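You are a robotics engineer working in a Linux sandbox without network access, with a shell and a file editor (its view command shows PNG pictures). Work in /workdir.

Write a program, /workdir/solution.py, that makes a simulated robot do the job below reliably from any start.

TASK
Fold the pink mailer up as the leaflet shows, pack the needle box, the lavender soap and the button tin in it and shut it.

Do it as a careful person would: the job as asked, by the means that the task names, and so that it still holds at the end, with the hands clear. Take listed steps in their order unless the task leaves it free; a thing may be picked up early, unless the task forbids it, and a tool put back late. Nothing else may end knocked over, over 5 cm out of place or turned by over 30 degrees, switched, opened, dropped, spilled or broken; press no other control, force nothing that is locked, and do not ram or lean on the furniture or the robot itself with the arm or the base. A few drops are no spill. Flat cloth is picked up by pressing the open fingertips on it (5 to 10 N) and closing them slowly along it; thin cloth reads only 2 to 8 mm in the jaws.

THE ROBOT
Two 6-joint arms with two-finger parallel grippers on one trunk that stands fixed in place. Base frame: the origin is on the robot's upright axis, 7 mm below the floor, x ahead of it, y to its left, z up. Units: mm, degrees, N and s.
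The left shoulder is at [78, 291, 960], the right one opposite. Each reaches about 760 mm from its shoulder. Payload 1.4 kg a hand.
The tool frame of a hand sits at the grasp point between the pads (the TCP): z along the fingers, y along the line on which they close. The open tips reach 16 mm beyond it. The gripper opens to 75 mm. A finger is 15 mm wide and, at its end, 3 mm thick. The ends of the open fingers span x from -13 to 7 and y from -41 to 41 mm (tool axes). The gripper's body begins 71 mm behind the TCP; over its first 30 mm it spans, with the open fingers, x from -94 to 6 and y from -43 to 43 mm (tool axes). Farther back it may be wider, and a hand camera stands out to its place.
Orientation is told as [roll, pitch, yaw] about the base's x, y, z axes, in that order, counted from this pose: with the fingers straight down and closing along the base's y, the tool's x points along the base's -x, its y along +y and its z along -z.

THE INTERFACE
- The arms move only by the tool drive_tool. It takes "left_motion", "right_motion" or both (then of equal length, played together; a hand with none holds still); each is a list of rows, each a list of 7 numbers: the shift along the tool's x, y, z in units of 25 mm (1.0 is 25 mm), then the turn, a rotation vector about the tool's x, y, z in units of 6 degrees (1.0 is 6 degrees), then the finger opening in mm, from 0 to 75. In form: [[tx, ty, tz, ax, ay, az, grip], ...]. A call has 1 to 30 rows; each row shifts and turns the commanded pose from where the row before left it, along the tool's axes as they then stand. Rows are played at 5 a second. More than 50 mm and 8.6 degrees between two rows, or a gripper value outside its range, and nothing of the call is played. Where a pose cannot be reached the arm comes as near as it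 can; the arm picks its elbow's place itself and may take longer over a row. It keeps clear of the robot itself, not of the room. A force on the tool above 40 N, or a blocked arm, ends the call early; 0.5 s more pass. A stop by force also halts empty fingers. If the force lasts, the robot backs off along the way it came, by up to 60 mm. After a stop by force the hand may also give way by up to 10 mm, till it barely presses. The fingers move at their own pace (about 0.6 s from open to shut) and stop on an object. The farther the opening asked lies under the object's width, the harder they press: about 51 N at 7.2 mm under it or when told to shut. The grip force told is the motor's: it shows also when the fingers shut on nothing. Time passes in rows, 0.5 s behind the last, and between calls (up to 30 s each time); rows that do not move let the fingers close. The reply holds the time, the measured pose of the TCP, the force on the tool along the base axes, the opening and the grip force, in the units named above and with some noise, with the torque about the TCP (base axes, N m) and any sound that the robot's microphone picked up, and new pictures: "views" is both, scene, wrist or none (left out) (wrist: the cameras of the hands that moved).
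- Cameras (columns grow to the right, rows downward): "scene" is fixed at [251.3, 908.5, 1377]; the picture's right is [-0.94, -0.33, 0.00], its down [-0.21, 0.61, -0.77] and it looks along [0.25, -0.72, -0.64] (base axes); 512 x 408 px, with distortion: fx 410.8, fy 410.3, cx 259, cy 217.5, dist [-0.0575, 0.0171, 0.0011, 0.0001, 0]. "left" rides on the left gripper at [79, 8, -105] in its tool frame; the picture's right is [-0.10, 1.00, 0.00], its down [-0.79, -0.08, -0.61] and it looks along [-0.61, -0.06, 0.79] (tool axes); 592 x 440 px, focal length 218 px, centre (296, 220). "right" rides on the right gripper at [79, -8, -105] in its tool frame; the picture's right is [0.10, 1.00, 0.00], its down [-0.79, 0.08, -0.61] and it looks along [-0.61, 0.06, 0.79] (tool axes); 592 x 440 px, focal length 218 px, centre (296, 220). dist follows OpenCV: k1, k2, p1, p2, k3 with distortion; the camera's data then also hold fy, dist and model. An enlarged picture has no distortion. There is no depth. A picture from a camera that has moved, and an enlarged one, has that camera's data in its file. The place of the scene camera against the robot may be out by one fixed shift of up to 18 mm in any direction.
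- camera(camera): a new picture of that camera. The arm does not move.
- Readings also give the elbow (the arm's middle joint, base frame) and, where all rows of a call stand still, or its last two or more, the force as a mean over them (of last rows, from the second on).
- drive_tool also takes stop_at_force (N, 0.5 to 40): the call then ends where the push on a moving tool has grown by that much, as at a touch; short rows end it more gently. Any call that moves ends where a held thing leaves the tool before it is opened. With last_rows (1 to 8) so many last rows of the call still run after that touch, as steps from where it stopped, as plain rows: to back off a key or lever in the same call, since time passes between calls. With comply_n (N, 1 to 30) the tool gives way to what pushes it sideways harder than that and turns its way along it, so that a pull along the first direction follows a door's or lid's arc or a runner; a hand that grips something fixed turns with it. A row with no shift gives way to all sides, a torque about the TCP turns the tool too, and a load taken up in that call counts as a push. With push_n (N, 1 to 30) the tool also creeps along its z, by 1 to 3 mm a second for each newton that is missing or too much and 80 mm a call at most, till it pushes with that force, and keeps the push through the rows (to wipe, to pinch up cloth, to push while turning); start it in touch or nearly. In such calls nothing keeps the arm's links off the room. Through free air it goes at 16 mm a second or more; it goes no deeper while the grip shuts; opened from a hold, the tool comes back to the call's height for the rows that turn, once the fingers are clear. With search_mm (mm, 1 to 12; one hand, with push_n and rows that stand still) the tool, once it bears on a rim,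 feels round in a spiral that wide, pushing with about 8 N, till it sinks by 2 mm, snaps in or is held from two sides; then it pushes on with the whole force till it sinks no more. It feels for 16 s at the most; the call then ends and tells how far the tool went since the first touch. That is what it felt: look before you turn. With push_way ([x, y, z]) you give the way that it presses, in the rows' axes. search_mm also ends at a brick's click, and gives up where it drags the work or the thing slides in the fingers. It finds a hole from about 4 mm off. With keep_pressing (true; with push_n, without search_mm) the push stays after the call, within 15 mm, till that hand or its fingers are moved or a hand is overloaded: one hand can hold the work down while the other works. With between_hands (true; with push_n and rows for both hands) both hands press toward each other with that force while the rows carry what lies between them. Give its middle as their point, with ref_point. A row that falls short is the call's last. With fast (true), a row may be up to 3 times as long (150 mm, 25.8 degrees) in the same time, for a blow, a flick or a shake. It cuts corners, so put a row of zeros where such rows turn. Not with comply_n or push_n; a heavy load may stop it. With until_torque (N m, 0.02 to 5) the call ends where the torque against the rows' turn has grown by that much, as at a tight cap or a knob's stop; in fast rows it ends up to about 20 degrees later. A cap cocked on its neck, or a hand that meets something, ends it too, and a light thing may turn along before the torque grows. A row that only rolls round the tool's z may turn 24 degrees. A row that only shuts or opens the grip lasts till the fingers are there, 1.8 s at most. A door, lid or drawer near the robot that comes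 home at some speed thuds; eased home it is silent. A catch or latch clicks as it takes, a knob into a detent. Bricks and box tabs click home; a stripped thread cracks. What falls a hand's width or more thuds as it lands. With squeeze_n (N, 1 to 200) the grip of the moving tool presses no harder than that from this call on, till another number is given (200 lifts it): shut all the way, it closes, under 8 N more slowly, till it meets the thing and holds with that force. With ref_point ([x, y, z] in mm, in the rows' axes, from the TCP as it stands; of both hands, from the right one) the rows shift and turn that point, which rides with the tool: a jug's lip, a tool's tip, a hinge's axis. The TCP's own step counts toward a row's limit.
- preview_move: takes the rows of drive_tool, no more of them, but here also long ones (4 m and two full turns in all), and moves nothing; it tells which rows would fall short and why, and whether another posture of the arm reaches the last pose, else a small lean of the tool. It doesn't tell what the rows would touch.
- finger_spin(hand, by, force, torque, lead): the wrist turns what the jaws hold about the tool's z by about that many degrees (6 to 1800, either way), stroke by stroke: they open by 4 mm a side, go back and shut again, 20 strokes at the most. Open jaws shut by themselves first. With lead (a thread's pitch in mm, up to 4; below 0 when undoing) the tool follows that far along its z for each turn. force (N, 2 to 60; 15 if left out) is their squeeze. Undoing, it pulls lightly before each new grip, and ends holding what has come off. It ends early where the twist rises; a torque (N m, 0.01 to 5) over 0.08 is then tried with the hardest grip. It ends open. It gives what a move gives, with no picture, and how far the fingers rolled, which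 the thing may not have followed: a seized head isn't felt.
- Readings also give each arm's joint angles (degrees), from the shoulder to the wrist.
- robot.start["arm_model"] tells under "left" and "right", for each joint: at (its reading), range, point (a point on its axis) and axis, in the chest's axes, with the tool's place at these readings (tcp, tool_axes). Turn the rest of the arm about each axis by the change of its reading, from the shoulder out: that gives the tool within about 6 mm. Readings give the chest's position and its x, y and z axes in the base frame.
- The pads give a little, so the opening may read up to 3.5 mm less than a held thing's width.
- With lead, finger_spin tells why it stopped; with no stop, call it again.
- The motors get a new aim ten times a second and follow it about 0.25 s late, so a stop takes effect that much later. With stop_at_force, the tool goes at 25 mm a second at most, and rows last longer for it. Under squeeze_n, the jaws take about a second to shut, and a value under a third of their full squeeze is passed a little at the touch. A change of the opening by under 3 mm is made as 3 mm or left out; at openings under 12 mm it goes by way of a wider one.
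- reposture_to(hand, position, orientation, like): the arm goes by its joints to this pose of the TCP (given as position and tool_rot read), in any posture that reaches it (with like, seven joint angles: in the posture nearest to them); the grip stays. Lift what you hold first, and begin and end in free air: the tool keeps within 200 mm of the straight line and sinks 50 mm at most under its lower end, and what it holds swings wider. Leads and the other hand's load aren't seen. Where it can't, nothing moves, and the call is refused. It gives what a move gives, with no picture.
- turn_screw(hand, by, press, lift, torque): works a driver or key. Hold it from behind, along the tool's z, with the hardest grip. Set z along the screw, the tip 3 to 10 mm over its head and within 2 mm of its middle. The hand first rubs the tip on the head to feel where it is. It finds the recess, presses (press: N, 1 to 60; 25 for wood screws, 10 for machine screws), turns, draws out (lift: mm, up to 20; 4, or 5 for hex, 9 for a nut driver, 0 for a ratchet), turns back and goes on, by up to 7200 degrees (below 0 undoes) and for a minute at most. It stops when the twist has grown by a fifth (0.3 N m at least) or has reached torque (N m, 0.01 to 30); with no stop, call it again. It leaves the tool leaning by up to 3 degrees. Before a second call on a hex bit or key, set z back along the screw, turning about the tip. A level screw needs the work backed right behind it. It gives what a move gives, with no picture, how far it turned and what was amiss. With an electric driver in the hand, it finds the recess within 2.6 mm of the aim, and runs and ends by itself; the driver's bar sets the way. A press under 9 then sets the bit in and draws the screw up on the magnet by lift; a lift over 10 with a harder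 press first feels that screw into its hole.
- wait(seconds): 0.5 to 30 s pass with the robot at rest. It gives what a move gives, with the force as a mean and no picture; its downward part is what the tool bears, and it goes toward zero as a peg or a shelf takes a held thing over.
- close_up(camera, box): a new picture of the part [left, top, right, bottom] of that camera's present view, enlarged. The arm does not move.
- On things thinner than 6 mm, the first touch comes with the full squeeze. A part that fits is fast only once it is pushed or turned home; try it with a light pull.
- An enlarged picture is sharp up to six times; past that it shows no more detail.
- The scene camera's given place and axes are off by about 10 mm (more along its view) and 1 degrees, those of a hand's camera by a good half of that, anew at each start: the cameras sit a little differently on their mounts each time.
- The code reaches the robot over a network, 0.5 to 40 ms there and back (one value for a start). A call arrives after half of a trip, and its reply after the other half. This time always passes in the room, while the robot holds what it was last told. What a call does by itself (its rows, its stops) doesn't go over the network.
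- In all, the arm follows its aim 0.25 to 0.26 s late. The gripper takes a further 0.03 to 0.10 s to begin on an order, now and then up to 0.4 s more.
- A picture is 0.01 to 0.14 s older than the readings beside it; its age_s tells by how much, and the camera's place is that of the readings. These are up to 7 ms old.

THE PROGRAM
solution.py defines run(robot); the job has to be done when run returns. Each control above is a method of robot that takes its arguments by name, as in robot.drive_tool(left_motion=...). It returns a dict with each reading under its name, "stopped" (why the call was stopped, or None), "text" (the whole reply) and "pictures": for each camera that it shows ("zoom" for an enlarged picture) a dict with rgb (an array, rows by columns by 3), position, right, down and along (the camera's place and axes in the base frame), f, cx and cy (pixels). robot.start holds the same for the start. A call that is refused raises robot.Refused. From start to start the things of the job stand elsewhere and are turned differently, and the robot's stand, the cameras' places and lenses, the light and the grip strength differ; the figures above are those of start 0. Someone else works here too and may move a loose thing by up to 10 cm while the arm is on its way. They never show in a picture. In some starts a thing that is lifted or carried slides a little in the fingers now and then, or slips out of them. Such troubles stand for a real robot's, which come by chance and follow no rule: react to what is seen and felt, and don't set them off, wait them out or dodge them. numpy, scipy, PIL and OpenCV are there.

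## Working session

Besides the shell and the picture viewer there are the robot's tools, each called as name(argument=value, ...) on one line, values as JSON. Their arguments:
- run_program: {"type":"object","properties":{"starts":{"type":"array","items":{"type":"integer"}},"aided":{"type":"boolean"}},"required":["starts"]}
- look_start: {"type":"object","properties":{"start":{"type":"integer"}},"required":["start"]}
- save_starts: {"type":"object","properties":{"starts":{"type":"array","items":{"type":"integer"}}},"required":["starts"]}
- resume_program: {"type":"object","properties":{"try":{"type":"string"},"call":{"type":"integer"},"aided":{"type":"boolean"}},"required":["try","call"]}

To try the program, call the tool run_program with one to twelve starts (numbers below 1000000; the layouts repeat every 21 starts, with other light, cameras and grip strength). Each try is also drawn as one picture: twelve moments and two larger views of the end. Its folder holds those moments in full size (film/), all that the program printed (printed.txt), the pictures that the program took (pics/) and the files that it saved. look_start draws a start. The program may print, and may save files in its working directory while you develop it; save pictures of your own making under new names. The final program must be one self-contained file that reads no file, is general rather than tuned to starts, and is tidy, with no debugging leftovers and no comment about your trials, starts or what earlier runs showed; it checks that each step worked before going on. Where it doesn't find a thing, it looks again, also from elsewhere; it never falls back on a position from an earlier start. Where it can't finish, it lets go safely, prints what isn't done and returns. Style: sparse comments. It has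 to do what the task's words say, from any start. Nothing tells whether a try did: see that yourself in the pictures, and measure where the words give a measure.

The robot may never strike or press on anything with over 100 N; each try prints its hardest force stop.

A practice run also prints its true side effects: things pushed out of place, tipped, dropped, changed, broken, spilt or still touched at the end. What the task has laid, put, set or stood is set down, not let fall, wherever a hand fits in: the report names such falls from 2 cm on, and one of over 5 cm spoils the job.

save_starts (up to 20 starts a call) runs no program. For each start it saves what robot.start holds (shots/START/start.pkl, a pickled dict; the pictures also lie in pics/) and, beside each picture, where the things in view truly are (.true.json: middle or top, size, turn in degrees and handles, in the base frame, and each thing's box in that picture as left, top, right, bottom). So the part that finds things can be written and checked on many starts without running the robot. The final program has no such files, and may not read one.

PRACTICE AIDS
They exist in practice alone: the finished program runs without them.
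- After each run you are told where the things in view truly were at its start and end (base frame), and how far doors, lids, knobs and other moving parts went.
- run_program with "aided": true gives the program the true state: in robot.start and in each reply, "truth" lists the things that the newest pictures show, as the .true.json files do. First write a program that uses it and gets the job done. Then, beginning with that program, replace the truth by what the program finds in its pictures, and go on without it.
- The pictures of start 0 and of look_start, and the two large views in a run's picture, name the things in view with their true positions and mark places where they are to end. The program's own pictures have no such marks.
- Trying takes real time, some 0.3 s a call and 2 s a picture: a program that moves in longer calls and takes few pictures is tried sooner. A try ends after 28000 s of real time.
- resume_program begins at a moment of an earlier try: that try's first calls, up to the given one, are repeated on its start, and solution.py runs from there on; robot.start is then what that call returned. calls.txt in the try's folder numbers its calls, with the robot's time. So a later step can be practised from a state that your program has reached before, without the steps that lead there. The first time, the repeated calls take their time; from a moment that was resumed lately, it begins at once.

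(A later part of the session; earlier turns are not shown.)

```bash
cd /workdir && cat src/30_model.py src/40_vision.py
```

```text
# ---------------------------------------------------------------- the mailer's shape

CARD = 2.8
HALF_LENGTH, HALF_DEPTH, HEIGHT = 98.4, 56.5, 73.0


def both_halves(half):
    return half + [(-u, v) for u, v in reversed(half)]


def cut_blank():
    """The panels of the flat blank, parents first: name -> (parent, point on the crease, its axis, outline)."""
    ear = [(95, 60), (144.5, 60), (148.4, 64), (148.4, 111.7), (123.3, 125.8), (95, 127.5)]
    wing = [(87, 132.7), (98.8, 134.3), (109, 138), (118, 143.2), (130.5, 153.3), (142, 165.4),
            (152.3, 179.5), (152.3, 210.7), (87, 234)]
    panels = {
        'floor': (None, (0, 0), X, both_halves([(98.4, -56.5), (98.4, 56.5)])),
        'front': ('floor', (0, -56.5), -X, both_halves([(4, -119), (9.7, -124), (11.3, -129.3),
                                                        (95, -129.3), (95, -56.5)])),
        'back': ('floor', (0, 56.5), X, both_halves([(95, 56.5), (95, 129.8)])),
        'lid': ('back', (0, 129.8), X, both_halves([(87, 129.8), (87, 239.4)])),
        'tuck': ('lid', (0, 239.4), X, both_halves([(83.3, 239.4), (83.3, 285), (82, 293), (76.5, 301.3),
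                                                    (69.5, 305.9), (61, 307.5)])),
    }
    for s in (-1, 1):
        for name, parent, crease, outline in (
                ('front ear', 'front', 95, [(u, -v) for u, v in reversed(ear)]),
                ('back ear', 'back', 95, ear),
                ('wing', 'lid', 87, wing),
                ('outer', 'floor', 98.4, [(98.4, -58), (171.4, -58), (171.4, 58), (98.4, 58)]),
                ('top', ('outer', s), 171.4, [(171.4, -54), (178.2, -54), (178.2, 54), (171.4, 54)]),
                ('inner', ('top', s), 178.2, [(178.2, -53.7), (251, -50.8), (251, -41), (254.3, -39),
                                              (254.3, -21), (251, -19), (251, 19), (254.3, 21),
                                              (254.3, 39), (251, 41), (251, 50.8), (178.2, 53.7)])):
            panels[name, s] = (parent, (s * crease, 0), -s * Y, [(s * u, v) for u, v in outline[::s]])
    return {name: (parent, vec(*pivot, 0), axis, np.array(outline, float))
            for name, (parent, pivot, axis, outline) in panels.items()}


PANELS = cut_blank()
NAMES = list(PANELS)
CREASES = NAMES[1:]


def edge_samples(spacing=5.0):
    """Points along the panels' outlines: panel number, place and outward way in the flat blank."""
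    samples = []
    for number, (_, _, _, outline) in enumerate(PANELS.values()):
        for a, b in zip(outline, np.roll(outline, -1, 0)):
            count = int(np.linalg.norm(b - a) / spacing)
            along = unit(b - a)
            samples += [(number, *(a + (b - a) * (i + 0.5) / count), 0, along[1], -along[0], 0)
                        for i in range(count)]
    samples = np.array(samples)
    return samples[:, 0].astype(int), samples[:, 1:4], samples[:, 4:]


def panel_chart():
    """The flat blank at 2 px/mm, each panel drawn with its number."""
    chart = np.full((1400, 1400), 255, np.uint8)
    for number, (_, _, _, outline) in enumerate(PANELS.values()):
        cv2.fillPoly(chart, [np.round(outline * 2 + 700).astype(np.int32)], number)
    return chart


EDGE_PANEL, EDGE_POINT, EDGE_OUTWARD = edge_samples()
CHART = panel_chart()
CHART_GAPS = np.array([ndimage.distance_transform_edt(CHART[::2, ::2] != number) for number in range(len(NAMES))],
                      np.float32)


class Mailer:
    """Where the mailer is and how far each crease is folded."""

    def __init__(self, state):
        self.state = np.array(state, float)  # x, y, z, yaw, roll about the front crease, the creases

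    @property
    def centre(self):
        return self.state[:3].copy()

    @property
    def table(self):
        return self.state[2] - CARD / 2

    @property
    def yaw(self):
        return self.state[3]

    @property
    def pose(self):
        return self.state[[0, 1, 3]]

    @property
    def axes(self):
        return turn(Z * self.yaw)

    def __getitem__(self, crease):
        return self.state[5 + CREASES.index(crease)]

    def __setitem__(self, crease, angle):
        self.state[5 + CREASES.index(crease)] = angle

    def folded(self, angles):
        copy = Mailer(self.state)
        for crease, angle in angles.items():
            copy[crease] = angle
        return copy

    def moved(self, x, y, yaw):
        return Mailer([x, y, self.state[2], yaw, *self.state[4:]])

    def rolled(self, angle):
        """The mailer with its front wall flat on the table and all the rest raised about that crease."""
        copy = self.folded({'front': angle})
        copy.state[4] = angle
        return copy

    def at(self, u, v, w):
        return self.centre + self.axes @ vec(u, v, w)

    def way(self, u, v, w=0):
        return self.axes @ vec(u, v, w)

    def local(self, point):
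        return (point - self.centre) @ self.axes

    def placements(self):
        """For each panel, the turn and the shift that take it from the flat blank to its place."""
        turns = [self.axes @ turn(X * self.state[4])]
        shifts = [self.at(0, -HALF_DEPTH, 0) + HALF_DEPTH * turns[0][:, 1]]
        for name, angle in zip(CREASES, self.state[5:]):
            parent, pivot, axis, _ = PANELS[name]
            i, fold = NAMES.index(parent), turn(axis * angle)
            turns.append(turns[i] @ fold)
            shifts.append(shifts[i] + turns[i] @ (pivot - fold @ pivot))
        return np.array(turns), np.array(shifts)

    def on(self, panel, u, v, w=0):
        """Where a point of the flat blank is now, and its panel's axes."""
        turns, shifts = self.placements()
        i = NAMES.index(panel)
        return shifts[i] + turns[i] @ vec(u, v, w), turns[i]

    def cast(self, eye, rays):
        """How far along each ray each panel is met (inf where it is missed)."""
        reach = np.full((len(NAMES), len(rays)), np.inf)
        for number, (axes, shift) in enumerate(zip(*self.placements())):
            start, way = (eye - shift) @ axes, rays @ axes
            far = -start[2] / np.where(abs(way[:, 2]) < 1e-9, 1e-9, way[:, 2])
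            spot = np.clip((start[:2] + way[:, :2] * far[:, None]) * 2 + 700.5, 0, 1399).astype(int)
            met = (far > 0) & (CHART[spot[:, 1], spot[:, 0]] == number)
            reach[number, met] = far[met]
        return reach

    def distance(self, points, skip=()):
        """How far points are from the card."""
        least = np.full(points.shape[:-1], 75, np.float32)
        for name, gaps, axes, shift in zip(NAMES, CHART_GAPS, *self.placements()):
            if name not in skip:
                height = abs(points @ axes[:, 2] - shift @ axes[:, 2])
                near = height < least
                u, v = np.clip((points[near] - shift) @ axes[:, :2] + 350.5, 0, 699).astype(int).T
                least[near] = np.minimum(least[near], np.hypot(gaps[v, u], height[near]))
        return least - CARD / 2


class Thing:
    """One of the things to pack: its size, its place in the mailer and where it was last seen."""

    def __init__(self, name, size, slot):
        self.name, self.size, self.slot = name, vec(*size), slot
        self.round = size[0] == size[1]
        self.top, self.yaw = None, 0.0


# ---------------------------------------------------------------- seeing

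class View:
    """A picture with its camera."""

    def __init__(self, picture, rig, arm=None):
        self.arm, self.rig = arm, rig
        self.rgb = np.asarray(picture['rgb'])
        self.size = vec(self.rgb.shape[1], self.rgb.shape[0])
        self.f = vec(picture['f'], picture.get('fy', picture['f']))
        self.middle = vec(picture['cx'], picture['cy']) - 0.5
        if 'dist' in picture:
            lens = np.array([[self.f[0], 0, self.middle[0]], [0, self.f[1], self.middle[1]], [0, 0, 1]])
            self.rgb = cv2.undistort(self.rgb, lens, np.asarray(picture['dist'], float))
        axes = Rotation.from_matrix(np.array([picture[k] for k in ('right', 'down', 'along')]).T).as_matrix()
        self.told = np.array(picture['position'], float), axes
        self.postures = {each: each.q.copy() for each in rig.arms}
        if arm:
            if not hasattr(arm, 'camera'):
                tip, tool = arm.reading
                arm.camera = (self.told[0] - tip) @ tool, tool.T @ axes
            tool = axes @ arm.camera[1].T
            self.postures[arm] = solve(arm.side, self.told[0] - tool @ arm.camera[0], tool)[0]
        red, green, blue = np.moveaxis(np.log(cv2.GaussianBlur(self.rgb.astype(np.float32), (0, 0), 0.8) + 4), 2, 0)
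        self.tones = np.dstack([red + blue - 2 * green, red - blue, red])  # pinkness, warmth, brightness
        self.place()

    def place(self, slip=np.zeros(6)):
        """Work out the camera's true pose; slip is a further small shift and turn of it."""
        if self.arm:
            point, axes, _ = chain(self.arm.side, self.postures[self.arm] + self.arm.offsets)
            self.hand = point + slip[:3], turn(slip[3:]) @ axes
            self.eye = self.hand[0] + self.hand[1] @ (self.arm.camera[0] + self.arm.mount[:3])
            self.axes = self.hand[1] @ turn(self.arm.mount[3:]) @ self.arm.camera[1]
        else:
            mount = self.rig.scene_mount + slip * 0.3
            self.eye, self.axes = self.told[0] + mount[:3], turn(mount[3:]) @ self.told[1]

    def project(self, points):
        seen = (points - self.eye) @ self.axes
        return seen[..., :2] / np.maximum(seen[..., 2:], 1e-3) * self.f + self.middle

    def rays(self, pixels):
        flat = (np.asarray(pixels, float) - self.middle) / self.f
        return np.concatenate([flat, np.ones(flat.shape[:-1] + (1,))], -1) @ self.axes.T

    def ground(self, pixels, height):
        rays = self.rays(pixels)
        return self.eye + rays * (height - self.eye[2]) / np.minimum(rays[..., 2:], -1e-3)

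    def within(self, pixels, margin=2):
        return ((pixels >= margin) & (pixels <= self.size - 1 - margin)).all(-1)

    def sample(self, pixels):
        """The tones at a two-dimensional array of pixels."""
        pixels = np.clip(pixels, -9, 2000).astype(np.float32)
        return cv2.remap(self.tones, pixels[..., 0], pixels[..., 1], cv2.INTER_LINEAR,
                         borderMode=cv2.BORDER_REPLICATE)

    def clear(self, pixels):
        """Which pixels lie in the picture and are not covered by the robot's links."""
        rays = self.rays(pixels)
        rays /= np.linalg.norm(rays, axis=-1, keepdims=True)
        free = self.within(pixels)
        for arm, q in self.postures.items():
            if arm is not self.arm:
                joints = chain(arm.side, q + arm.offsets)[2]
                for (a, _), (b, _) in zip(joints[1:4], joints[2:5]):
                    for ball in np.linspace(a, b, 6) - self.eye:
                        ahead = rays @ ball
                        free &= (ahead < 0) | (ball @ ball - ahead ** 2 > 55 ** 2)
        return free


def is_pink(tones):
    return (tones[..., 0] > 0.18) & (tones[..., 0] < 0.75) & (tones[..., 1] < 0.7) & (tones[..., 2] > 4.3)


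def is_wood(tones):
    return (tones[..., 0] < 0.03) & (tones[..., 1] > 0.15) & (tones[..., 2] > 4.4)


def fingertips(view):
    """The pixels of the two open fingers' ends."""
    found = []
    for x, y in view.project(view.hand[0] + (TIP_MARKS - TIP) @ view.hand[1].T).astype(int):
        patch = view.rgb[y - 30:y + 45, x - 36:x + 36].max(2).astype(np.float32)
        patch = cv2.resize(cv2.GaussianBlur(patch, (0, 0), 0.6), None, fx=4, fy=4, interpolation=cv2.INTER_CUBIC)
        dark, light = np.percentile(patch[-60:], 10), np.median(patch[:150])
        labels = ndimage.label(ndimage.binary_opening(patch < (dark + light) / 2, np.ones((7, 7))))[0]
        if light < dark + 50 or not labels[-1].any():
            return None
        rows, columns = np.nonzero(labels == np.bincount(labels[-1][labels[-1] > 0]).argmax())
        end = rows <= rows.min() + 6
        found.append([(columns[end].mean() + 0.5) / 4 - 0.5 + x - 36, rows.min() / 4 - 0.5 + y - 30])
    return np.array(found)


def match_edges(view, mailer, reach):
    """Pair the mailer's outline with pink edges up to reach mm away: panel, flat point, pixel, normal."""
    turns, shifts = mailer.placements()
    turns, shifts = turns[EDGE_PANEL], shifts[EDGE_PANEL]
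    points = shifts + np.einsum('nij,nj->ni', turns, EDGE_POINT)
    outward, face = np.einsum('nij,nj->ni', turns, EDGE_OUTWARD), turns[:, :, 2]
    pixels = view.project(points)
    along = view.project(points + np.cross(face, outward)) - pixels
    normal = along[:, ::-1] * [1, -1] / (np.linalg.norm(along, axis=1, keepdims=True) + 1e-9)
    normal *= np.sign(((view.project(points + outward) - pixels) * normal).sum(1, keepdims=True))
    rim = CARD / 2 * np.sign(((view.project(points + face) - pixels) * normal).sum(1, keepdims=True))
    pixels = view.project(points + face * rim)
    depth = (points - view.eye) @ view.axes[:, 2]
    scale = view.f[0] / np.maximum(depth, 1)
    use = np.nonzero((depth > 30) & view.clear(pixels))[0]
    for gap in (1.0, 4.0):
        beside = pixels[use] + normal[use] * np.maximum(gap * scale[use, None], gap * 0.75)
        use = use[np.isinf(mailer.cast(view.eye, view.rays(beside))).all(0)]
    if not len(use):
        return use, np.zeros((0, 3)), np.zeros((0, 2)), np.zeros((0, 2)), use
    span = np.clip(reach * scale[use], 2.5, 70)
    steps = np.arange(-int(span.max()) - 4, int(span.max()) + 5)
    line = pixels[use, None] + normal[use, None] * steps[:, None]
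    tones = view.sample(line)
    level = tones[..., 0] - 0.12
    edge = ((level[:, 3:-4] > 0) & (level[:, 4:-3] <= 0) & is_pink(tones)[:, :-7] & is_wood(tones)[:, 7:]
            & (tones[:, 7:, 2] > tones[:, :-7, 2] - 0.6) & view.within(line)[:, 7:])
    away = np.where(edge, abs(steps[3:-4] + 0.5), np.inf)
    best, good = away.argmin(1) + 3, away.min(1) <= span
    before, after = level[good, best[good]], level[good, best[good] + 1]
    hit = use[good]
    found = pixels[hit] + normal[hit] * (steps[best[good]] + before / (before - after))[:, None]
    return EDGE_PANEL[hit], EDGE_POINT[hit] + Z * rim[hit], found, normal[hit], EDGE_PANEL[use]


def edge_errors(view, placements, match):
    panel, flat, found, normal, _ = match
    points = placements[1][panel] + np.einsum('nij,nj->ni', placements[0][panel], flat)
    return ((view.project(points) - found) * normal).sum(1)


def improve(errors, values, prior, spread, tolerance):
    """Robust Gauss-Newton steps on pixel errors, held to a prior; returns the values and their spread."""
    free = np.nonzero(spread)[0]
    base = errors(values)
    slope = np.stack([errors(values + 0.02 * np.eye(len(values))[i]) - base for i in free], 1) / 0.02
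    hold, step = np.diag(spread[free] ** -2.0), np.zeros(len(free))
    for _ in range(5):
        weight = 0.25 / (tolerance ** 2 + (base + slope @ step) ** 2)
        normal = slope.T @ (slope * weight[:, None]) + hold
        step = np.linalg.solve(normal, hold @ (prior - values)[free] - slope.T @ (base * weight))
    values, spread = values.copy(), spread.copy()
    values[free] += step
    spread[free] = np.sqrt(np.diag(np.linalg.inv(normal)))
    errors(values)
    return values, spread


def table_grid(height, cell):
    x, y = np.meshgrid(np.arange(0, 1000, cell), np.arange(-750, 850, cell), indexing='ij')
    return np.dstack([x, y, np.full(x.shape, height)]).astype(float)


def find_blank(views, height, cell=8):
    """Search the whole table for the flat blank; returns it and the share of it that was seen."""
    grid = table_grid(height, cell)
    votes = np.zeros(grid.shape[:2], np.float32)
    for view in views:
        pixels = view.project(grid)
        tones = view.sample(pixels)
        votes += view.within(pixels) * (is_pink(tones).astype(np.float32) - is_wood(tones))
    half = 330 // cell
    votes = np.pad(np.clip(votes, -1, 1), half)
    around = np.dstack(np.meshgrid(*[np.arange(-half, half + 1) * cell] * 2, indexing='ij'))
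    best = (-np.inf, None)
    for yaw in range(-180, 180, 3):
        spot = np.clip(around @ turn(Z * yaw)[:2, :2] * 2 + 700, 0, 1399).astype(int)
        shape = CHART[spot[..., 1], spot[..., 0]] < 255
        pattern = 2.0 * shape - ndimage.binary_dilation(shape, iterations=3)
        _, score, _, (j, i) = cv2.minMaxLoc(cv2.matchTemplate(votes, pattern.astype(np.float32), cv2.TM_CCORR))
        if score / abs(pattern).sum() > best[0]:
            best = score / abs(pattern).sum(), Mailer([*grid[i, j], yaw, 0] + [0] * len(CREASES))
    return best[1], best[0]


def calibrate(rig, views, blank):
    """Fit the joints' offsets, the cameras' mounts and the flat blank's place to pictures of the blank."""
    marks = {}
    for arm in rig.arms:
        own = [view for view in views if view.arm is arm]
        seen = [tips for tips in map(fingertips, own) if tips is not None]
        if not seen:
            raise Trouble(f'the {arm.side} camera does not show its fingertips')
        marks[own[0]] = np.median(seen, 0)

    def apply(values):
        blank.state[:4], rig.scene_mount = values[:4], values[4:10]
        for arm, part in zip(rig.arms, values[10:].reshape(2, 2, 6)):
            arm.offsets, arm.mount = part
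        for view in views:
            view.place()

    def errors(values):
        apply(values)
        placements = blank.placements()
        tips = [(view.project(view.hand[0] + (TIP_MARKS - TIP) @ view.hand[1].T) - pixels).ravel()
                for view, pixels in marks.items()]
        return np.concatenate(tips * 150 + [edge_errors(view, placements, match) * min(1, 400 / view.f[0])
                                            for view, match in zip(views, matches)])

    prior = np.r_[blank.state[:4], np.zeros(30)]
    spread = np.r_[30, 30, 12, 5, [12] * 3, [1] * 3, ([0.6] * 3 + [1.2] * 2 + [2] + [4] * 3 + [0.5] * 3) * 2] / 3
    values = prior
    for reach in (0, 40, 40, 25, 25, 15, 10, 6, 6):
        matches = [match_edges(view, blank, reach) for view in views] if reach else []
        values = improve(errors, values, prior, spread, max(reach / 5, 1.5))[0]
    return np.median(abs(errors(values)[1200:])), sum(len(m[0]) for m in matches) / sum(len(m[4]) for m in matches)


def track(views, mailer, spread, reaches=(20, 12, 6, 4)):
    """Fit the mailer's state to some pictures, given how far each value may be off; returns the new spread."""
    size = len(mailer.state)

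    def errors(values):
        mailer.state = values[:size].copy()
        placements = mailer.placements()
        for i, slip in enumerate(values[size:].reshape(-1, 6)):
            if (slip != slips[i]).any():
                slips[i] = slip
                views[i].place(slip)
        return np.concatenate([edge_errors(view, placements, match) for view, match in zip(views, matches)])

    slips = np.zeros((len(views), 6))
    for view in views:
        view.place()
    values = prior = np.r_[mailer.state, slips.ravel()]
    spread = np.r_[spread, ([1.3] * 3 + [0.3] * 3) * len(views)]
    for reach in reaches:
        matches = [match_edges(view, mailer, reach) for view in views]
        values, left = improve(errors, values, prior, spread, max(reach / 5, 0.8))
    return left[:size]
```

```bash
cd /workdir && cat src/45_plan.py src/50_survey.py
```

```text
# ---------------------------------------------------------------- keeping clear

def hand_balls():
    """Balls that fill the shut hand: place from the fingertips, radius, finger (-1, 0, 1) and room wanted."""
    balls = []
    for finger in (-1, 1):
        for back, radius, across in ((3, 1.5, [0]), (6, 1.7, [-1]), (9, 2, [-2]), (13, 2.4, [-11, -4, 3]),
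                                     (18, 2.8, [-18, -7, 3]), (25, 3.5, [-26, -12, 2]), (34, 5, [-34, -17, 1]),
                                     (45, 7, [-42, -22, -1]), (58, 10, [-58, -32, -4]), (73, 12, [-79, -42, -5])):
            balls += [(x, finger * radius, -back, radius, finger, min(back * 0.2 - 0.5, 10)) for x in across]
    balls += [(x, y, -92, 14, 0, 10) for x in (-80, -55, -30, -5) for y in (-29, 0, 29)]
    balls += [(-42, 0, -back, 32, 0, 12) for back in (125, 155)]
    balls += [(x, 0, -128, 10, 0, 10) for x in (10, 30, 50)] + [(84, 0, -131, 23, 0, 10)]
    return np.array(balls, float)


def all_attitudes():
    leans = [turn(heading(around) * tilt) for tilt in range(0, 101, 10)
             for around in np.linspace(0, 360, max(4 * round(6.4 * sin(tilt) + 0.45), 1), endpoint=False)]
    return (np.array(leans)[:, None] @ DOWN @ spin(Z, np.arange(0, 360, 15))).reshape(-1, 3, 3)


def pinching(normal, play=(0,)):
    """Attitudes that close along a way, give or take some degrees of twist."""
    first = np.roll(attitude(normal, Z + 0.001 * X), -1, 1)
    both = np.array([first, first @ spin(Z, 180)])
    return (both[:, None, None] @ spin(Y, np.arange(0, 360, 5))[:, None] @ spin(Z, vec(*play))).reshape(-1, 3, 3)


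HAND, PALM_EDGE = hand_balls(), vec(8, 0, -87)
BALL_RADIUS = np.r_[HAND[:, 3], 34, 40, 54, 52, 50, 48, 47, 47, 42, 42, 42, 50]
BALL_ROOM = np.r_[HAND[:, 5], [14] * 12]
BULKY, COARSE = BALL_RADIUS > 6, (BALL_RADIUS > 11) | (BALL_RADIUS < 1.6)
ATTITUDES = all_attitudes()
PLATE = vec(60, 0, 873), vec(125, 425, 22)


def balls(side, q, grip):
    tip, axes, joints = chain(side, q)
    hand = tip[..., None, :] + (HAND[:, :3] + np.outer(HAND[:, 4], Y) * grip / 2) @ np.swapaxes(axes, -1, -2)
    (shoulder, _), (elbow, across), (cuff, _), (wrist, motor) = joints[1:5]
    crook = elbow + 0.06 * (cuff - elbow) + 0.22 * np.cross(cuff - elbow, across)
    links = [wrist, wrist + 64 * motor, *np.linspace(crook, cuff, 6), *np.linspace(shoulder, elbow, 5)[1:]]
    return np.concatenate([hand, np.stack(links, -2)], -2)


def leaning(side, q, push):
    """The posture to command for a push: the robot keeps that one, too, clear of itself."""
    return q + np.degrees(torques(side, q, push) / STIFFNESS) * (1 + GEAR_LOSS)


def sweep(arm, path):
    """The arm's balls along a path, as it goes and as it is commanded."""
    postures = []
    for point in (point for point in path if 'alone' not in point):
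        for q in point['q'], leaning(arm.side, point['q'], point.get('push', 0 * Z)):
            if not postures or span(np.array(postures), q).min() > 4:
                postures.append(q)
    return list(balls(arm.side, np.array(postures), 20))


def box_distance(points, middle, half, axes=np.eye(3)):
    return np.linalg.norm(np.maximum(abs((points - middle) @ axes) - half, 0), axis=-1)


def jostling(points, others):
    """By how many mm an arm's balls are too near to the robot's plate or to the other arm's."""
    points, radius = points[..., COARSE, :], BALL_RADIUS[COARSE]
    gaps = box_distance(points, *PLATE) + 6
    for other in others:
        apart = distance.cdist(other[COARSE], points.reshape(-1, 3)) - radius[:, None]
        gaps = np.minimum(gaps, apart.min(0).reshape(gaps.shape))
    return (20 + radius - gaps).max(-1) * 1.5


class Planner:
    """Finds postures and paths that keep the hands clear of the mailer, the table's things and each other."""

    def __init__(self, rig, table):
        self.rig, self.table = rig, table
        self.boxes = []
        self.chance = np.random.default_rng(0)

    def body(self, arm):
        return [balls(arm.side, solve(arm.side, *pose)[0], arm.grip) for pose in (arm.aim, arm.command)]

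    def crowding(self, arm, q, grip, shapes, others, touch=(), least=0):
        """By how many mm each posture lacks the room it wants."""
        points = balls(arm.side, q, grip)
        gaps = points[..., 2] - self.table + 2
        for shape in shapes:
            gaps = np.minimum(gaps, shape.distance(points, touch))
            if touch:
                gaps[..., BULKY] = np.minimum(gaps[..., BULKY], shape.distance(points[..., BULKY, :]) + 8)
        for box in self.boxes:
            gaps = np.minimum(gaps, box_distance(points, *box))
        gaps[..., 0] -= arm.load
        return np.maximum((np.maximum(BALL_ROOM, least) + BALL_RADIUS - gaps).max(-1), jostling(points, others))

    def hindrance(self, arm, q, grip, point, others):
        """The cost of some postures at a stroke's point, from the room they lack and from how far they yield."""
        shapes = [] if 'hug' in point else [point['shape'], *point.get('later', ())]
        lack = self.crowding(arm, q + arm.offsets, grip, shapes, others, point.get('touch', ()))
        cost = np.zeros(len(q))
        fair = lack < 14
        if 'push' in point and fair.any():
            command = leaning(arm.side, q[fair], point['push'])
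            lack[fair] = np.maximum(lack[fair], jostling(balls(arm.side, command, grip), others))
            over = np.maximum(np.maximum(JOINT_LOW - command, command - JOINT_HIGH) + 2, 0).sum(1)
            cost[fair] = (span(command, q[fair]) / 8) ** 2 + over ** 2
        return cost + np.maximum(lack, 0) ** 2 / 2

    def stroke(self, arm, points, others=(), limit=90):
        """Choose the hand's attitude at each point of a stroke; returns its cost and its waypoints.

        A point names at (a place, or a function of the attitudes) and the mailer's shape by then. It may
        name the attitudes allowed (options), a cost of them (wish) and the panels that the fingers may touch.
        """
        layers, grip = [], 0
        for point in points:
            grip = point.get('grip', grip)
            axes = point.get('options', point['shape'].axes @ ATTITUDES)
            cost = point.get('wish', lambda _: 0)(axes) + np.zeros(len(axes))
            axes, cost = axes[cost < 25], cost[cost < 25]
            at = point['at'](axes) if callable(point['at']) else np.tile(point['at'], (len(axes), 1))
            q, slack = arm.joints_for(at, axes)
            cost += 3 / np.maximum(slack - 2, 0.1) + (q[:, 4] / 75) ** 8
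            at, axes, q, cost = (values[slack > 3.5] for values in (at, axes, q, cost))
            before = np.zeros(len(q), int)
            if layers:
                _, last_axes, last_q, last_cost, _ = layers[-1]
                last_axes = point.get('turned', np.eye(3)) @ last_axes
                change = 12 * point.get('steady', 1) * (3 - axes.reshape(-1, 9) @ last_axes.reshape(-1, 9).T)
                change += last_cost + 99 * (abs(q[:, 5:] - last_q[:, 5]) > 70)
                before, cost = change.argmin(1), cost + change.min(1)
            order, enough = np.argsort(cost), limit
            for first in range(0, len(order), 100):
                batch = order[first:first + 100]
                if cost[batch[0]] < enough:
                    cost[batch] += self.hindrance(arm, q[batch], grip, point, () if 'alone' in point else others)
                    enough = min(enough, cost[batch].min() + (0.01 if point is points[-1] else 20))
            if not (cost < enough).any():
                return np.inf, None
            layers.append([values[cost < enough] for values in (at, axes, q + arm.offsets, cost, before)])
        path, index = [], layers[-1][3].argmin()
        for point, (at, axes, q, _, before) in zip(points[::-1], layers[::-1]):
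            path.insert(0, dict(point, at=at[index], axes=axes[index], q=q[index]))
            index = before[index]
        return layers[-1][3].min(), path

    def route(self, arm, goal, mailer, grip=None):
        """Waypoints through free air from the arm's aim to a posture."""
        ends, others = np.array([solve(arm.side, *arm.aim)[0], goal]), self.body(self.rig.other(arm))
        grip = arm.grip if grip is None else grip
        tight = self.crowding(arm, ends, grip, [mailer], others, least=10)

        def free(a, b):
            q = np.linspace(a, b, int(span(a, b).max() / 1.6) + 2)
            allowed = np.maximum((tight + 1 - span(q[..., None, :], ends) / 2).max(-1), -3)
            return (self.crowding(arm, q, grip, [mailer], others, least=10) <= allowed).all(0)

        stops, trail = [ends[0]], self.connect(arm.side, ends, free)
        while trail:
            reached = max(i for i, stop in enumerate(trail) if i == 0 or free(stops[-1], stop))
            stops, trail = stops + [trail[reached]], trail[reached + 1:]
        postures = np.vstack([np.linspace(a, b, int(span(a, b) / 6.5) + 2)[1:] for a, b in zip(stops, stops[1:])])
        tips, tools, _ = chain(arm.side, postures)
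        return [dict(at=at, axes=axes, step=np.clip(at[2] - self.table, 6, 22 if arm.load else 45), push=0 * Z,
                     grip=grip) for at, axes in zip(tips, tools)]

    def connect(self, side, ends, free):
        """Grow a tree of free moves from each end till they meet; returns the postures after the first."""
        trees = [[[end]] for end in ends]
        for growth in range(60):
            tips = [np.array([branch[-1] for branch in tree]) for tree in trees]
            gaps = span(tips[0][:, None], tips[1])
            lengths = gaps + span(tips[0], ends[0])[:, None] + span(tips[1], ends[1])
            order = np.argsort(lengths if growth < 2 else gaps * self.chance.uniform(0.4, 1, gaps.shape), axis=None)
            for first in range(0, min(len(order), 60 if growth < 2 else 6), 6):
                near, far = np.unravel_index(order[first:first + 6], gaps.shape)
                for i in np.nonzero(free(tips[0][near], tips[1][far]))[0]:
                    return trees[0][near[i]][1:] + trees[1][far[i]][::-1]
            for tree, nodes in zip(trees, tips):
                parents, grown = self.sprouts(nodes, ends) if growth else sidesteps(side, nodes[0])
                tree += [tree[parents[i]] + [grown[i]] for i in np.nonzero(free(nodes[parents], grown))[0][:10]]
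        raise Trouble('a hand finds no free way')

    def sprouts(self, nodes, ends):
        lures = ends.mean(0) + [0, -15, 0, 0, 0, 0] + self.chance.normal(0, [25, 20, 25, 35, 35, 45], (25, 6))
        lures = np.clip(lures, np.maximum(JOINT_LOW + 6, [-180, -180, 35, -180, -180, -180]), JOINT_HIGH - 6)
        parents = span(lures[:, None], nodes).argmin(1)
        share = self.chance.uniform(4, 22, 25) / span(lures, nodes[parents])
        return parents, nodes[parents] + (lures - nodes[parents]) * np.minimum(share, 1)[:, None]


def sidesteps(side, q):
    """A posture, and those with the hand drawn back, raised or shifted from it without being turned."""
    tip, axes, _ = chain(side, q)
    shifts = [0 * Z, -50 * axes[:, 2], -100 * axes[:, 2], 45 * Z, 100 * Z,
              *[90 * heading(angle) + 20 * Z for angle in range(90, 271, 45)]]
    postures, slack = solve(side, tip + np.array(shifts), np.tile(axes, (len(shifts), 1, 1)))
    postures = postures[slack >= min(slack[0], 5)]
    return np.zeros(len(postures), int), postures


def span(a, b):
    """The length of a move between two postures, in weighted degrees."""
    return np.linalg.norm((a - b) * [1.3, 1.2, 1.1, 0.9, 0.9, 0.9], axis=-1)


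# ---------------------------------------------------------------- getting to know the place

USUAL_TABLE = 742.0
PARKED = {'left': vec(25, 5, 95, 70, 0, 0), 'right': vec(-25, 5, 95, 70, 0, 0)}


def by_joints(arm, q):
    """Waypoints from the arm's aim to a posture, straight in its joints."""
    start = solve(arm.side, *arm.aim)[0]
    count = int(abs((q - start) * [2, 2, 2, 1.2, 1.2, 1]).max() / 5.5) + 2
    return [dict(zip(('at', 'axes'), chain(arm.side, each)[:2]), step=40) for each in np.linspace(start, q, count)[1:]]


def lookouts(arm, target, count):
    """Postures, as unlike as can be, from which the hand's camera looks down on a target."""
    chance, found = np.random.default_rng(0), []
    swing = bearing(target - SHOULDER[arm.side])
    for q in chance.uniform([swing - 45, -10, 40, 0, -40, -95], [swing + 45, 60, 125, 82, 40, 95], (20000, 6)):
        tip, axes, joints = chain(arm.side, q)
        eye, gaze = tip + axes @ vec(81, 0, -121), axes @ vec(-0.4, 0, 0.92)
        if (gaze[2] < -0.6 and 130 < tip[2] - target[2] < 300 and 230 < min(tip[0], eye[0])
                and max(tip[0], eye[0], joints[4][0][0]) < 540 and eye[2] - target[2] > 200
                and tip[1] * np.sign(SHOULDER[arm.side][1]) > -120
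                and np.linalg.norm(eye + gaze * (target[2] - eye[2]) / gaze[2] - target) < 90):
            found.append(q)
            if len(found) == 150:
                break
    chosen = found[:1]
    while len(chosen) < min(count, len(found)):
        gaps = np.linalg.norm((np.array(found)[:, None] - chosen) * [1.5, 1.5, 1, 1, 1, 0.5], axis=2)
        chosen.append(found[gaps.min(1).argmax()])
    return sorted(chosen, key=lambda q: q[5])


def survey(rig):
    """Find the blank, and calibrate both arms and all cameras on it."""
    pictures = rig.robot.start['pictures']
    views = [View(pictures['scene'], rig)] + [View(pictures[arm.side], rig, arm) for arm in rig.arms]
    blank, seen = find_blank(views, USUAL_TABLE)
    rig.move_together({arm: by_joints(arm, PARKED[arm.side]) for arm in rig.arms})
    views = [rig.view()]
    for arm in rig.arms:
        ways, errors = [], []
        for q in lookouts(arm, blank.at(0, 60, 0), 9):
            rig.move(arm, *by_joints(arm, q), dict(rows=2))
            ways.append(arm.way)
            errors.append(arm.joints_for(*arm.aim)[0] - arm.q)
            views.append(rig.view(arm))
        arm.lag += (np.array(ways) * errors).sum(0) / (len(ways) + 1)
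        arm.sag += np.sum(errors, 0) / (len(ways) + 3)
        rig.move(arm, *by_joints(arm, PARKED[arm.side]))
    print(calibrate(rig, views, blank))
    for arm in rig.arms:
        arm.aim = chain(arm.side, PARKED[arm.side] + arm.offsets)[:2]
    return blank, views
```

```bash
cd /workdir && cat src/55_strokes.py src/60_work.py
```

```text
# ---------------------------------------------------------------- strokes

def thickness(tools, ways, length=13):
    """How far the end of the shut fingers stands out one way, for each attitude."""
    end = HAND[HAND[:, 2] >= -length]
    return (np.einsum('...ij,...i->...j', tools, ways) @ end[:, :3].T + end[:, 3]).max(-1, keepdims=True)


def beyond(values, limit, scale):
    return (np.maximum(values - limit, 0) / scale) ** 2


def side_panels(side):
    return [(name, side) for name in ('outer', 'top', 'inner', 'front ear', 'back ear')]


def rim(shape, edge):
    """A point on a panel's edge, the way out of the panel there and the way in which the panel folds."""
    panel, point, outward = edge
    place, axes = shape.on(panel, *point)
    return place, axes @ unit(vec(*outward, 0)), axes[:, 2]


def behind(shape, edge, force=0, gap=0, reach=13, **more):
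    """A stroke's point with the fingertips behind a panel, bearing on its edge or just inside of it."""
    place, outward, normal = rim(shape, edge)

    def slope(tools):
        return np.maximum(np.degrees(np.arctan2(-tools[..., 2] @ normal, -tools[..., 2] @ outward)), 0)

    def at(tools):
        angle = slope(tools)[..., None]
        face, back = cos(angle) * normal - sin(angle) * outward, cos(angle) * outward + sin(angle) * normal
        tip = place - back * reach - face * (thickness(tools, face, reach) + CARD / 2 + gap)
        sunk = np.maximum(shape.table + 1 + thickness(tools, -Z) - tip[..., 2:], 0)
        return tip + back * sunk / np.maximum(back[..., 2:], 0.3)

    point = dict(at=at, wish=lambda tools: beyond(slope(tools), 45, 10), shape=shape, step=10)
    if not gap:
        point.update(push=force * normal, touch=[edge[0], PANELS[edge[0]][0]])
    return dict(point, **more)


def shoving(shapes, edge, force, **more):
    """A stroke that pushes a panel on through some shapes."""
    return [behind(shapes[0], edge, gap=12, **more)] + [
        behind(shape, edge, force * min(i, 1), **more) for i, shape in enumerate(shapes)]


def poking(shapes, panel, spot, force):
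    """A stroke that pushes a panel on through some shapes with the very fingertips."""
    def point(shape, gap, push):
        place, axes = shape.on(panel, *spot)
        way = axes[:, 2] * np.sign(force)
        return dict(at=lambda tools: place - way * (thickness(tools, way) + CARD / 2 + gap), shape=shape,
                    push=push * way, step=10)

    return [point(shapes[0], 14, 0)] + [point(shape, 1, abs(force) * min(i, 1)) for i, shape in enumerate(shapes)]


def prying(shapes, edge, force):
    """A stroke that presses the fingers' flat side against the edge of a flat panel and so lifts it."""
    level = rim(shapes[0], edge)[1]
    options = np.array([attitude(-Z, np.cross(Z, level * side)) @ spin(Y, lean)
                        for side in (-1, 1) for lean in range(-30, 31, 5)])

    def point(shape, out, up, **more):
        place, outward, _ = rim(shape, edge)
        return dict(at=lambda tools: place + 3 * level + out * outward + (up + 7 * abs(tools[..., 2:, 0])) * Z,
                    shape=shape, options=options, wish=lambda tools: (tools[..., 2, 0] / 0.25) ** 2,
                    steady=100, step=12, **more)

    lifting = [point(shape, 0, -1, push=-force * rim(shape, edge)[1], touch=[edge[0]]) for shape in shapes[1:]]
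    return [point(shapes[0], 14, 22), point(shapes[0], 8, -CARD / 2), *lifting, point(shapes[-1], 15, 0, push=0 * Z)]


def straddling(shape, side, outside, gap, inside, lean):
    """A stroke's point with one fingertip on a side's inner wall and one by its outer wall, some way from the top."""
    v = lean - 13
    near = shape.on(('outer', side), side * (171.4 - outside), v, -CARD / 2 - gap)[0]
    far, axes = shape.on(('inner', side), side * (178.2 + inside), v, -CARD / 2)
    return dict(at=(near + far) / 2, grip=min(np.linalg.norm(far - near), 75), options=pinching(far - near),
                touch=side_panels(side),
                wish=lambda tools: ((tools[..., 2] @ shape.way(0, 1) - sin(lean)) / 0.2) ** 2,
                shape=shape, push=2.5 * axes[:, 2], step=8, rows=2)


def palming(shape, side, force):
    """A stroke's point with the fingers astride a rolled side and the edge of the gripper's body on its ridge."""
    options = np.array([attitude(shape.way(0, sin(lean), -cos(lean)), shape.way(0, -1)) for lean in (38, 42)])
    return dict(at=lambda tools: shape.at(side * 95, -34, HEIGHT + 3) - tools @ PALM_EDGE, options=options,
                shape=shape, touch=side_panels(side),
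                hug=True, grip=0, push=-force * Z, step=6, rows=4)


def leading(shapes, edge, opening=40, away=45, steady=900, ease=25, first=None):
    """A stroke that pinches a panel some way inside its edge and leads it through some shapes.

    If the mailer has another shape at first, the closing fingers take the panel from there.
    """
    def point(shape, back=0, actual=None, **more):
        _, outward, normal = rim(shape, edge)
        place = rim(actual or shape, edge)[0]
        return dict(at=lambda tools: place - back * tools[..., 2], shape=actual or shape, options=pinching(normal),
                    wish=lambda tools: (angle_to(tools[..., 2], -outward) / ease) ** 2,
                    steady=steady, touch=[edge[0]], step=15, **more)

    frames = [shape.on(edge[0], 0, 0)[1] for shape in shapes]
    led = [point(shape, turned=frame @ last.T) for shape, frame, last in zip(shapes[1:], frames[1:], frames)]
    return [point(shapes[0], away, first, grip=opening), point(shapes[0], 0, first), point(shapes[0], grip=0, rows=7),
            *led, point(shapes[-1], grip=opening, rows=4), point(shapes[-1], away)]


def carrying(shape, thing, yaw, foot, last_yaw, tilt=0 * Z):
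    """A stroke that takes a thing by its sides, across a yaw, and sets it down turned and perhaps on an edge."""
    def point(place, across, up, grip, **more):
        return dict(at=place, options=pinching(across), shape=shape, grip=grip, steady=900, step=14,
                    wish=lambda tools: (angle_to(tools @ vec(sin(15), 0, cos(15)), -up) / 18) ** 2,
                    touch=['floor', 'front', 'back'], **more)

    _, width, height = thing.size
    across, change = heading(yaw + 90), turn(tilt) @ turn(Z * (last_yaw - yaw))
    foot, up = foot + width / 2 * sin(np.linalg.norm(tilt)) * Z, change @ Z
    return [*[point(thing.top + (lift - height) * Z, across, Z, width + 20) for lift in (60, 6)],
            point(foot + 105 * up, change @ across, up, width, turned=change),
            point(foot + 6 * up, change @ across, up, width + 7)]


def forking(shape, side):
    """A stroke in which one finger sweeps a wing round onto the lid, and the other then meets it from behind."""
    corner, axes = shape.on('lid', side * 87, 192)
    outward, normal = side * axes[:, 0], axes[:, 2]

    def point(out, ahead, grip, angle, **more):
        return dict(at=corner + out * outward + (ahead - grip / 2) * normal, grip=grip, options=pinching(normal),
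                    shape=shape.folded({('wing', side): angle}), touch=[('wing', side), 'lid'], steady=60, step=10,
                    wish=lambda tools: (angle_to(tools[..., 2], -outward) / 30) ** 2, **more)

    return [point(62, 36, 52, 55), point(20, 39, 52, 70), point(-12, 42, 52, 112),
            point(-34, 28, 38, 142), point(-38, 3, 0, 175, rows=12), point(-38, 30, 40, 140), point(36, 44, 54, 95)]


def tucking(shape, lid, tuck, gap=0, force=0):
    """A stroke's point with one fingertip on the tuck flap and, once that is bent right in, the other on the lid."""
    shape, tilt = shape.folded({'lid': lid, 'tuck': tuck}), max(lid - 28, 0)
    near, (hinge, axes) = shape.on('tuck', 0, 291, -CARD / 2 - gap)[0], shape.on('lid', 0, 129.8, -CARD / 2)
    across = shape.way(0, cos(tilt), sin(tilt))
    grip = min((hinge - near) @ axes[:, 2] / (across @ axes[:, 2]) + 18 * (tuck < 120), 75)
    return dict(at=near + across * grip / 2, grip=grip, options=pinching(across), shape=shape, step=8, steady=6, rows=3,
                evenly=True, touch=['lid', 'tuck'], push=force * shape.way(0, sin(18 + lid / 2), -cos(18 + lid / 2)),
                wish=lambda tools: (tools[..., 2] @ shape.way(1, 0) / 0.4) ** 2)


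def lowering(shape, lid, tilt, grip):
    """A stroke's point with the rear fingertip on the lid and the other one out in front of the mailer."""
    shape, across = shape.folded({'lid': lid, 'tuck': 180 - lid}), shape.way(0, cos(tilt), sin(tilt))
    return dict(tucking(shape, lid, 180 - lid), at=shape.on('lid', 0, 190, -CARD / 2)[0] - across * grip / 2, grip=grip,
                options=pinching(across), push=-4 * Z, touch=['lid', 'tuck', 'front'], alone=True)


def pins(shape, spots, force=14, **more):
    """Holds that press the shut fingertips on some spots of the flat card."""
    def upright(tools):
        return (angle_to(tools[..., 2], -Z) / 22) ** 2 + (tools[..., 2, 1] / 0.3) ** 2

    return [dict(at=shape.at(*spot, CARD / 2), push=-force * Z, shape=shape, wish=upright, **more) for spot in spots]



def clasps(shape, wall, side, force=14):
    """A hold that takes an ear and stands it on the floor, which also keeps its wall upright."""
    ear, v = (wall + ' ear', side), 1 if wall == 'back' else -1
    upright, edge = shape.folded({wall: 93, ear: 90}), (ear, (side * 131, v * 102), (0, v))
    return [dict(leading([upright], edge, ease=40)[1], at=rim(upright, edge)[0], first=rim(shape, edge)[0],
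                 grip=24, push=-force * Z)]


def wall_grips(shape, sides, force=18):
    """Holds that take a finished side by its ridge and press it down."""
    edges = [(('outer', s), (s * 152, v, 3.4), (s, 0)) for v in (0, -12, -24) for s in sides]
    return [dict(leading([shape], edge, ease=40)[1], at=rim(shape, edge)[0], first=rim(shape, edge)[0], grip=30,
                 push=-force * Z, touch=side_panels(edge[0][1]))
            for edge in edges]


def ridge_pins(shape, force=22):
    """Holds that lay the shut fingers across a finished side from outside."""
    def slanting(side):
        way = shape.way(-side * sin(50), 0.15, -cos(50))
        return lambda tools: (angle_to(tools[..., 2], way) / 8) ** 2 + (tools[..., 2, 0] / 0.25) ** 2

    return [dict(at=shape.at(s * 92, -22, HEIGHT + 2), push=-force * Z, shape=shape, wish=slanting(s),
                 touch=[*side_panels(s), ('wing', s)]) for s in (-1, 1)]

# ---------------------------------------------------------------- working with both hands

class Hands:
    """Strokes by one hand while the other holds the mailer down."""

    def __init__(self, rig, mailer):
        self.rig, self.mailer = rig, mailer
        self.planner = Planner(rig, mailer.table)
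        self.holder, self.opening = None, 0

    def travel(self, arm, q, grip=None):
        self.rig.confirm(arm)
        return self.planner.route(arm, q, self.mailer, grip)

    def park(self, arm):
        if arm is self.holder:
            self.let_go()
        if span(solve(arm.side, *arm.aim)[0], PARKED[arm.side]) > 8:
            self.rig.move(arm, *self.travel(arm, PARKED[arm.side]))

    def let_go(self):
        if self.holder:
            arm, self.holder = self.holder, None
            tip, axes = arm.aim
            self.rig.move(arm, dict(push=0 * Z, rows=2), dict(grip=self.opening, rows=1 + self.opening // 10),
                          dict(at=tip + 10 * Z), dict(at=tip + 10 * Z - (12 + 1.5 * self.opening) * axes[:, 2]))

    def best_hold(self, arm, holds, shapes, others, limit):
        best = np.inf, None
        for rank, hold in enumerate(holds):
            cost, path = self.planner.stroke(arm, [{'later': shapes, **hold}], others, min(limit, best[0]) - rank)
            if path:
                best = cost + rank, path
        return best

    def share(self, strokes, holds):
        """Choose one of some strokes, the hand for it and one of some holds for the other hand."""
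        stroke, best = self.planner.stroke, (90,)
        alone = [(*stroke(arm, points), number, arm) for number, points in enumerate(strokes) for arm in self.rig.arms]
        for least, path, number, arm in sorted(alone, key=lambda plan: plan[0]):
            points, other = strokes[number], self.rig.other(arm)
            shapes = [point['shape'] for point in points if 'alone' not in point][::-2]
            if other is self.holder and min(np.linalg.norm(hold['at'] - other.aim[0]) for hold in holds) < 25:
                q = solve(other.side, *other.aim)[0][None]
                now, later = (max(self.planner.crowding(other, q, 0, each, [])[0], 0)
                              for each in ([points[0]['shape']], shapes))
                more = max(later ** 2 - now ** 2, 0) / 2 - 5
                if least + more < best[0]:
                    cost, beside = stroke(arm, points, self.planner.body(other), best[0] - more)
                    best = (cost + more, number, arm, beside, None) if beside else best
            if least + 3 < best[0]:
                more, hold = self.best_hold(other, holds, shapes, sweep(arm, path), best[0] - least)
                best = (least + more, number, arm, path, hold) if hold else best
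            if least + 15 < best[0]:
                tips = [np.tile(point['at'], (len(BALL_RADIUS), 1)) for point in path[::-2] if 'alone' not in point]
                more, hold = self.best_hold(other, holds, shapes, tips, best[0] - least)
                if hold:
                    cost, beside = stroke(arm, points, sweep(other, hold), best[0] - more)
                    best = (cost + more, number, arm, beside, hold) if beside else best
        print('   plan', [round(p[0]) if p[1] else '-' for p in alone], round(best[0]), best[1:] and (best[1], best[2].side, bool(best[4])))  # DEBUG
        if len(best) == 1:
            raise Trouble('the hands do not reach')
        return best[1:]

    def prepare(self, strokes, holds):
        """Set the holding hand down for one of some strokes; returns its number, the free hand and its path."""
        number, arm, path, hold = self.share(strokes, holds)
        if hold:
            self.let_go()
            other = self.rig.other(arm)
            if jostling(np.array(sweep(other, hold)), self.planner.body(arm)).max() > -10:
                self.park(arm)
            self.take_hold(other, hold[0])
        return number, arm, path

    def take_hold(self, arm, point):
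        self.opening, near = point.get('grip', 0), point.get('first', point['at'] + 18 * Z)
        above = solve(arm.side, near - 1.5 * self.opening * point['axes'][:, 2], point['axes'])[0]
        pinch = [dict(at=near, step=12), dict(grip=0, rows=7)] if self.opening else []
        self.rig.move(arm, *self.travel(arm, above, self.opening), *pinch, dict(at=point['at'], step=5),
                      dict(push=point['push'], rows=3), squeeze_n=15)
        self.holder = arm

    def change_hold(self, holds):
        arm = self.holder
        hold = self.best_hold(arm, holds, (), self.planner.body(self.rig.other(arm)), 90)[1]
        if not hold:
            raise Trouble('the hands do not reach')
        self.let_go()
        self.take_hold(arm, hold[0])

    def approach(self, arm, point):
        self.rig.move(arm, *self.travel(arm, point['q'], point.get('grip', 0)), point)
        self.rig.settle(arm, 2.5, 2)

    def guide(self, arm, path, most=2.0, **options):
        """Go along a path point by point, with as much of each push as the card turns out to take."""
        share = 1
        for point in path:
            push = point.get('push', 0 * Z)
            self.rig.move(arm, dict(point, push=share * push), **options)
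            if push.any():
                share = np.clip(0.4 * share + 0.6 * arm.pressing(unit(push)) / np.linalg.norm(push), 0.3, most)
            self.note(arm, f'g{share:.2f}')

    def choose(self, strokes):
        """Choose one of some strokes and the hand for it, and get the other hand out of the way."""
        self.let_go()
        _, path, arm = min(((*self.planner.stroke(arm, points), arm) for points in strokes for arm in self.rig.arms),
                           key=lambda plan: plan[0])
        print('   plan []', round(min(_, 90)), (0, arm.side))  # DEBUG
        if not path:
            raise Trouble('the hands do not reach')
        if jostling(np.array(sweep(arm, path)), self.planner.body(self.rig.other(arm))).max() > -10:
            self.park(self.rig.other(arm))
        return arm, path
```

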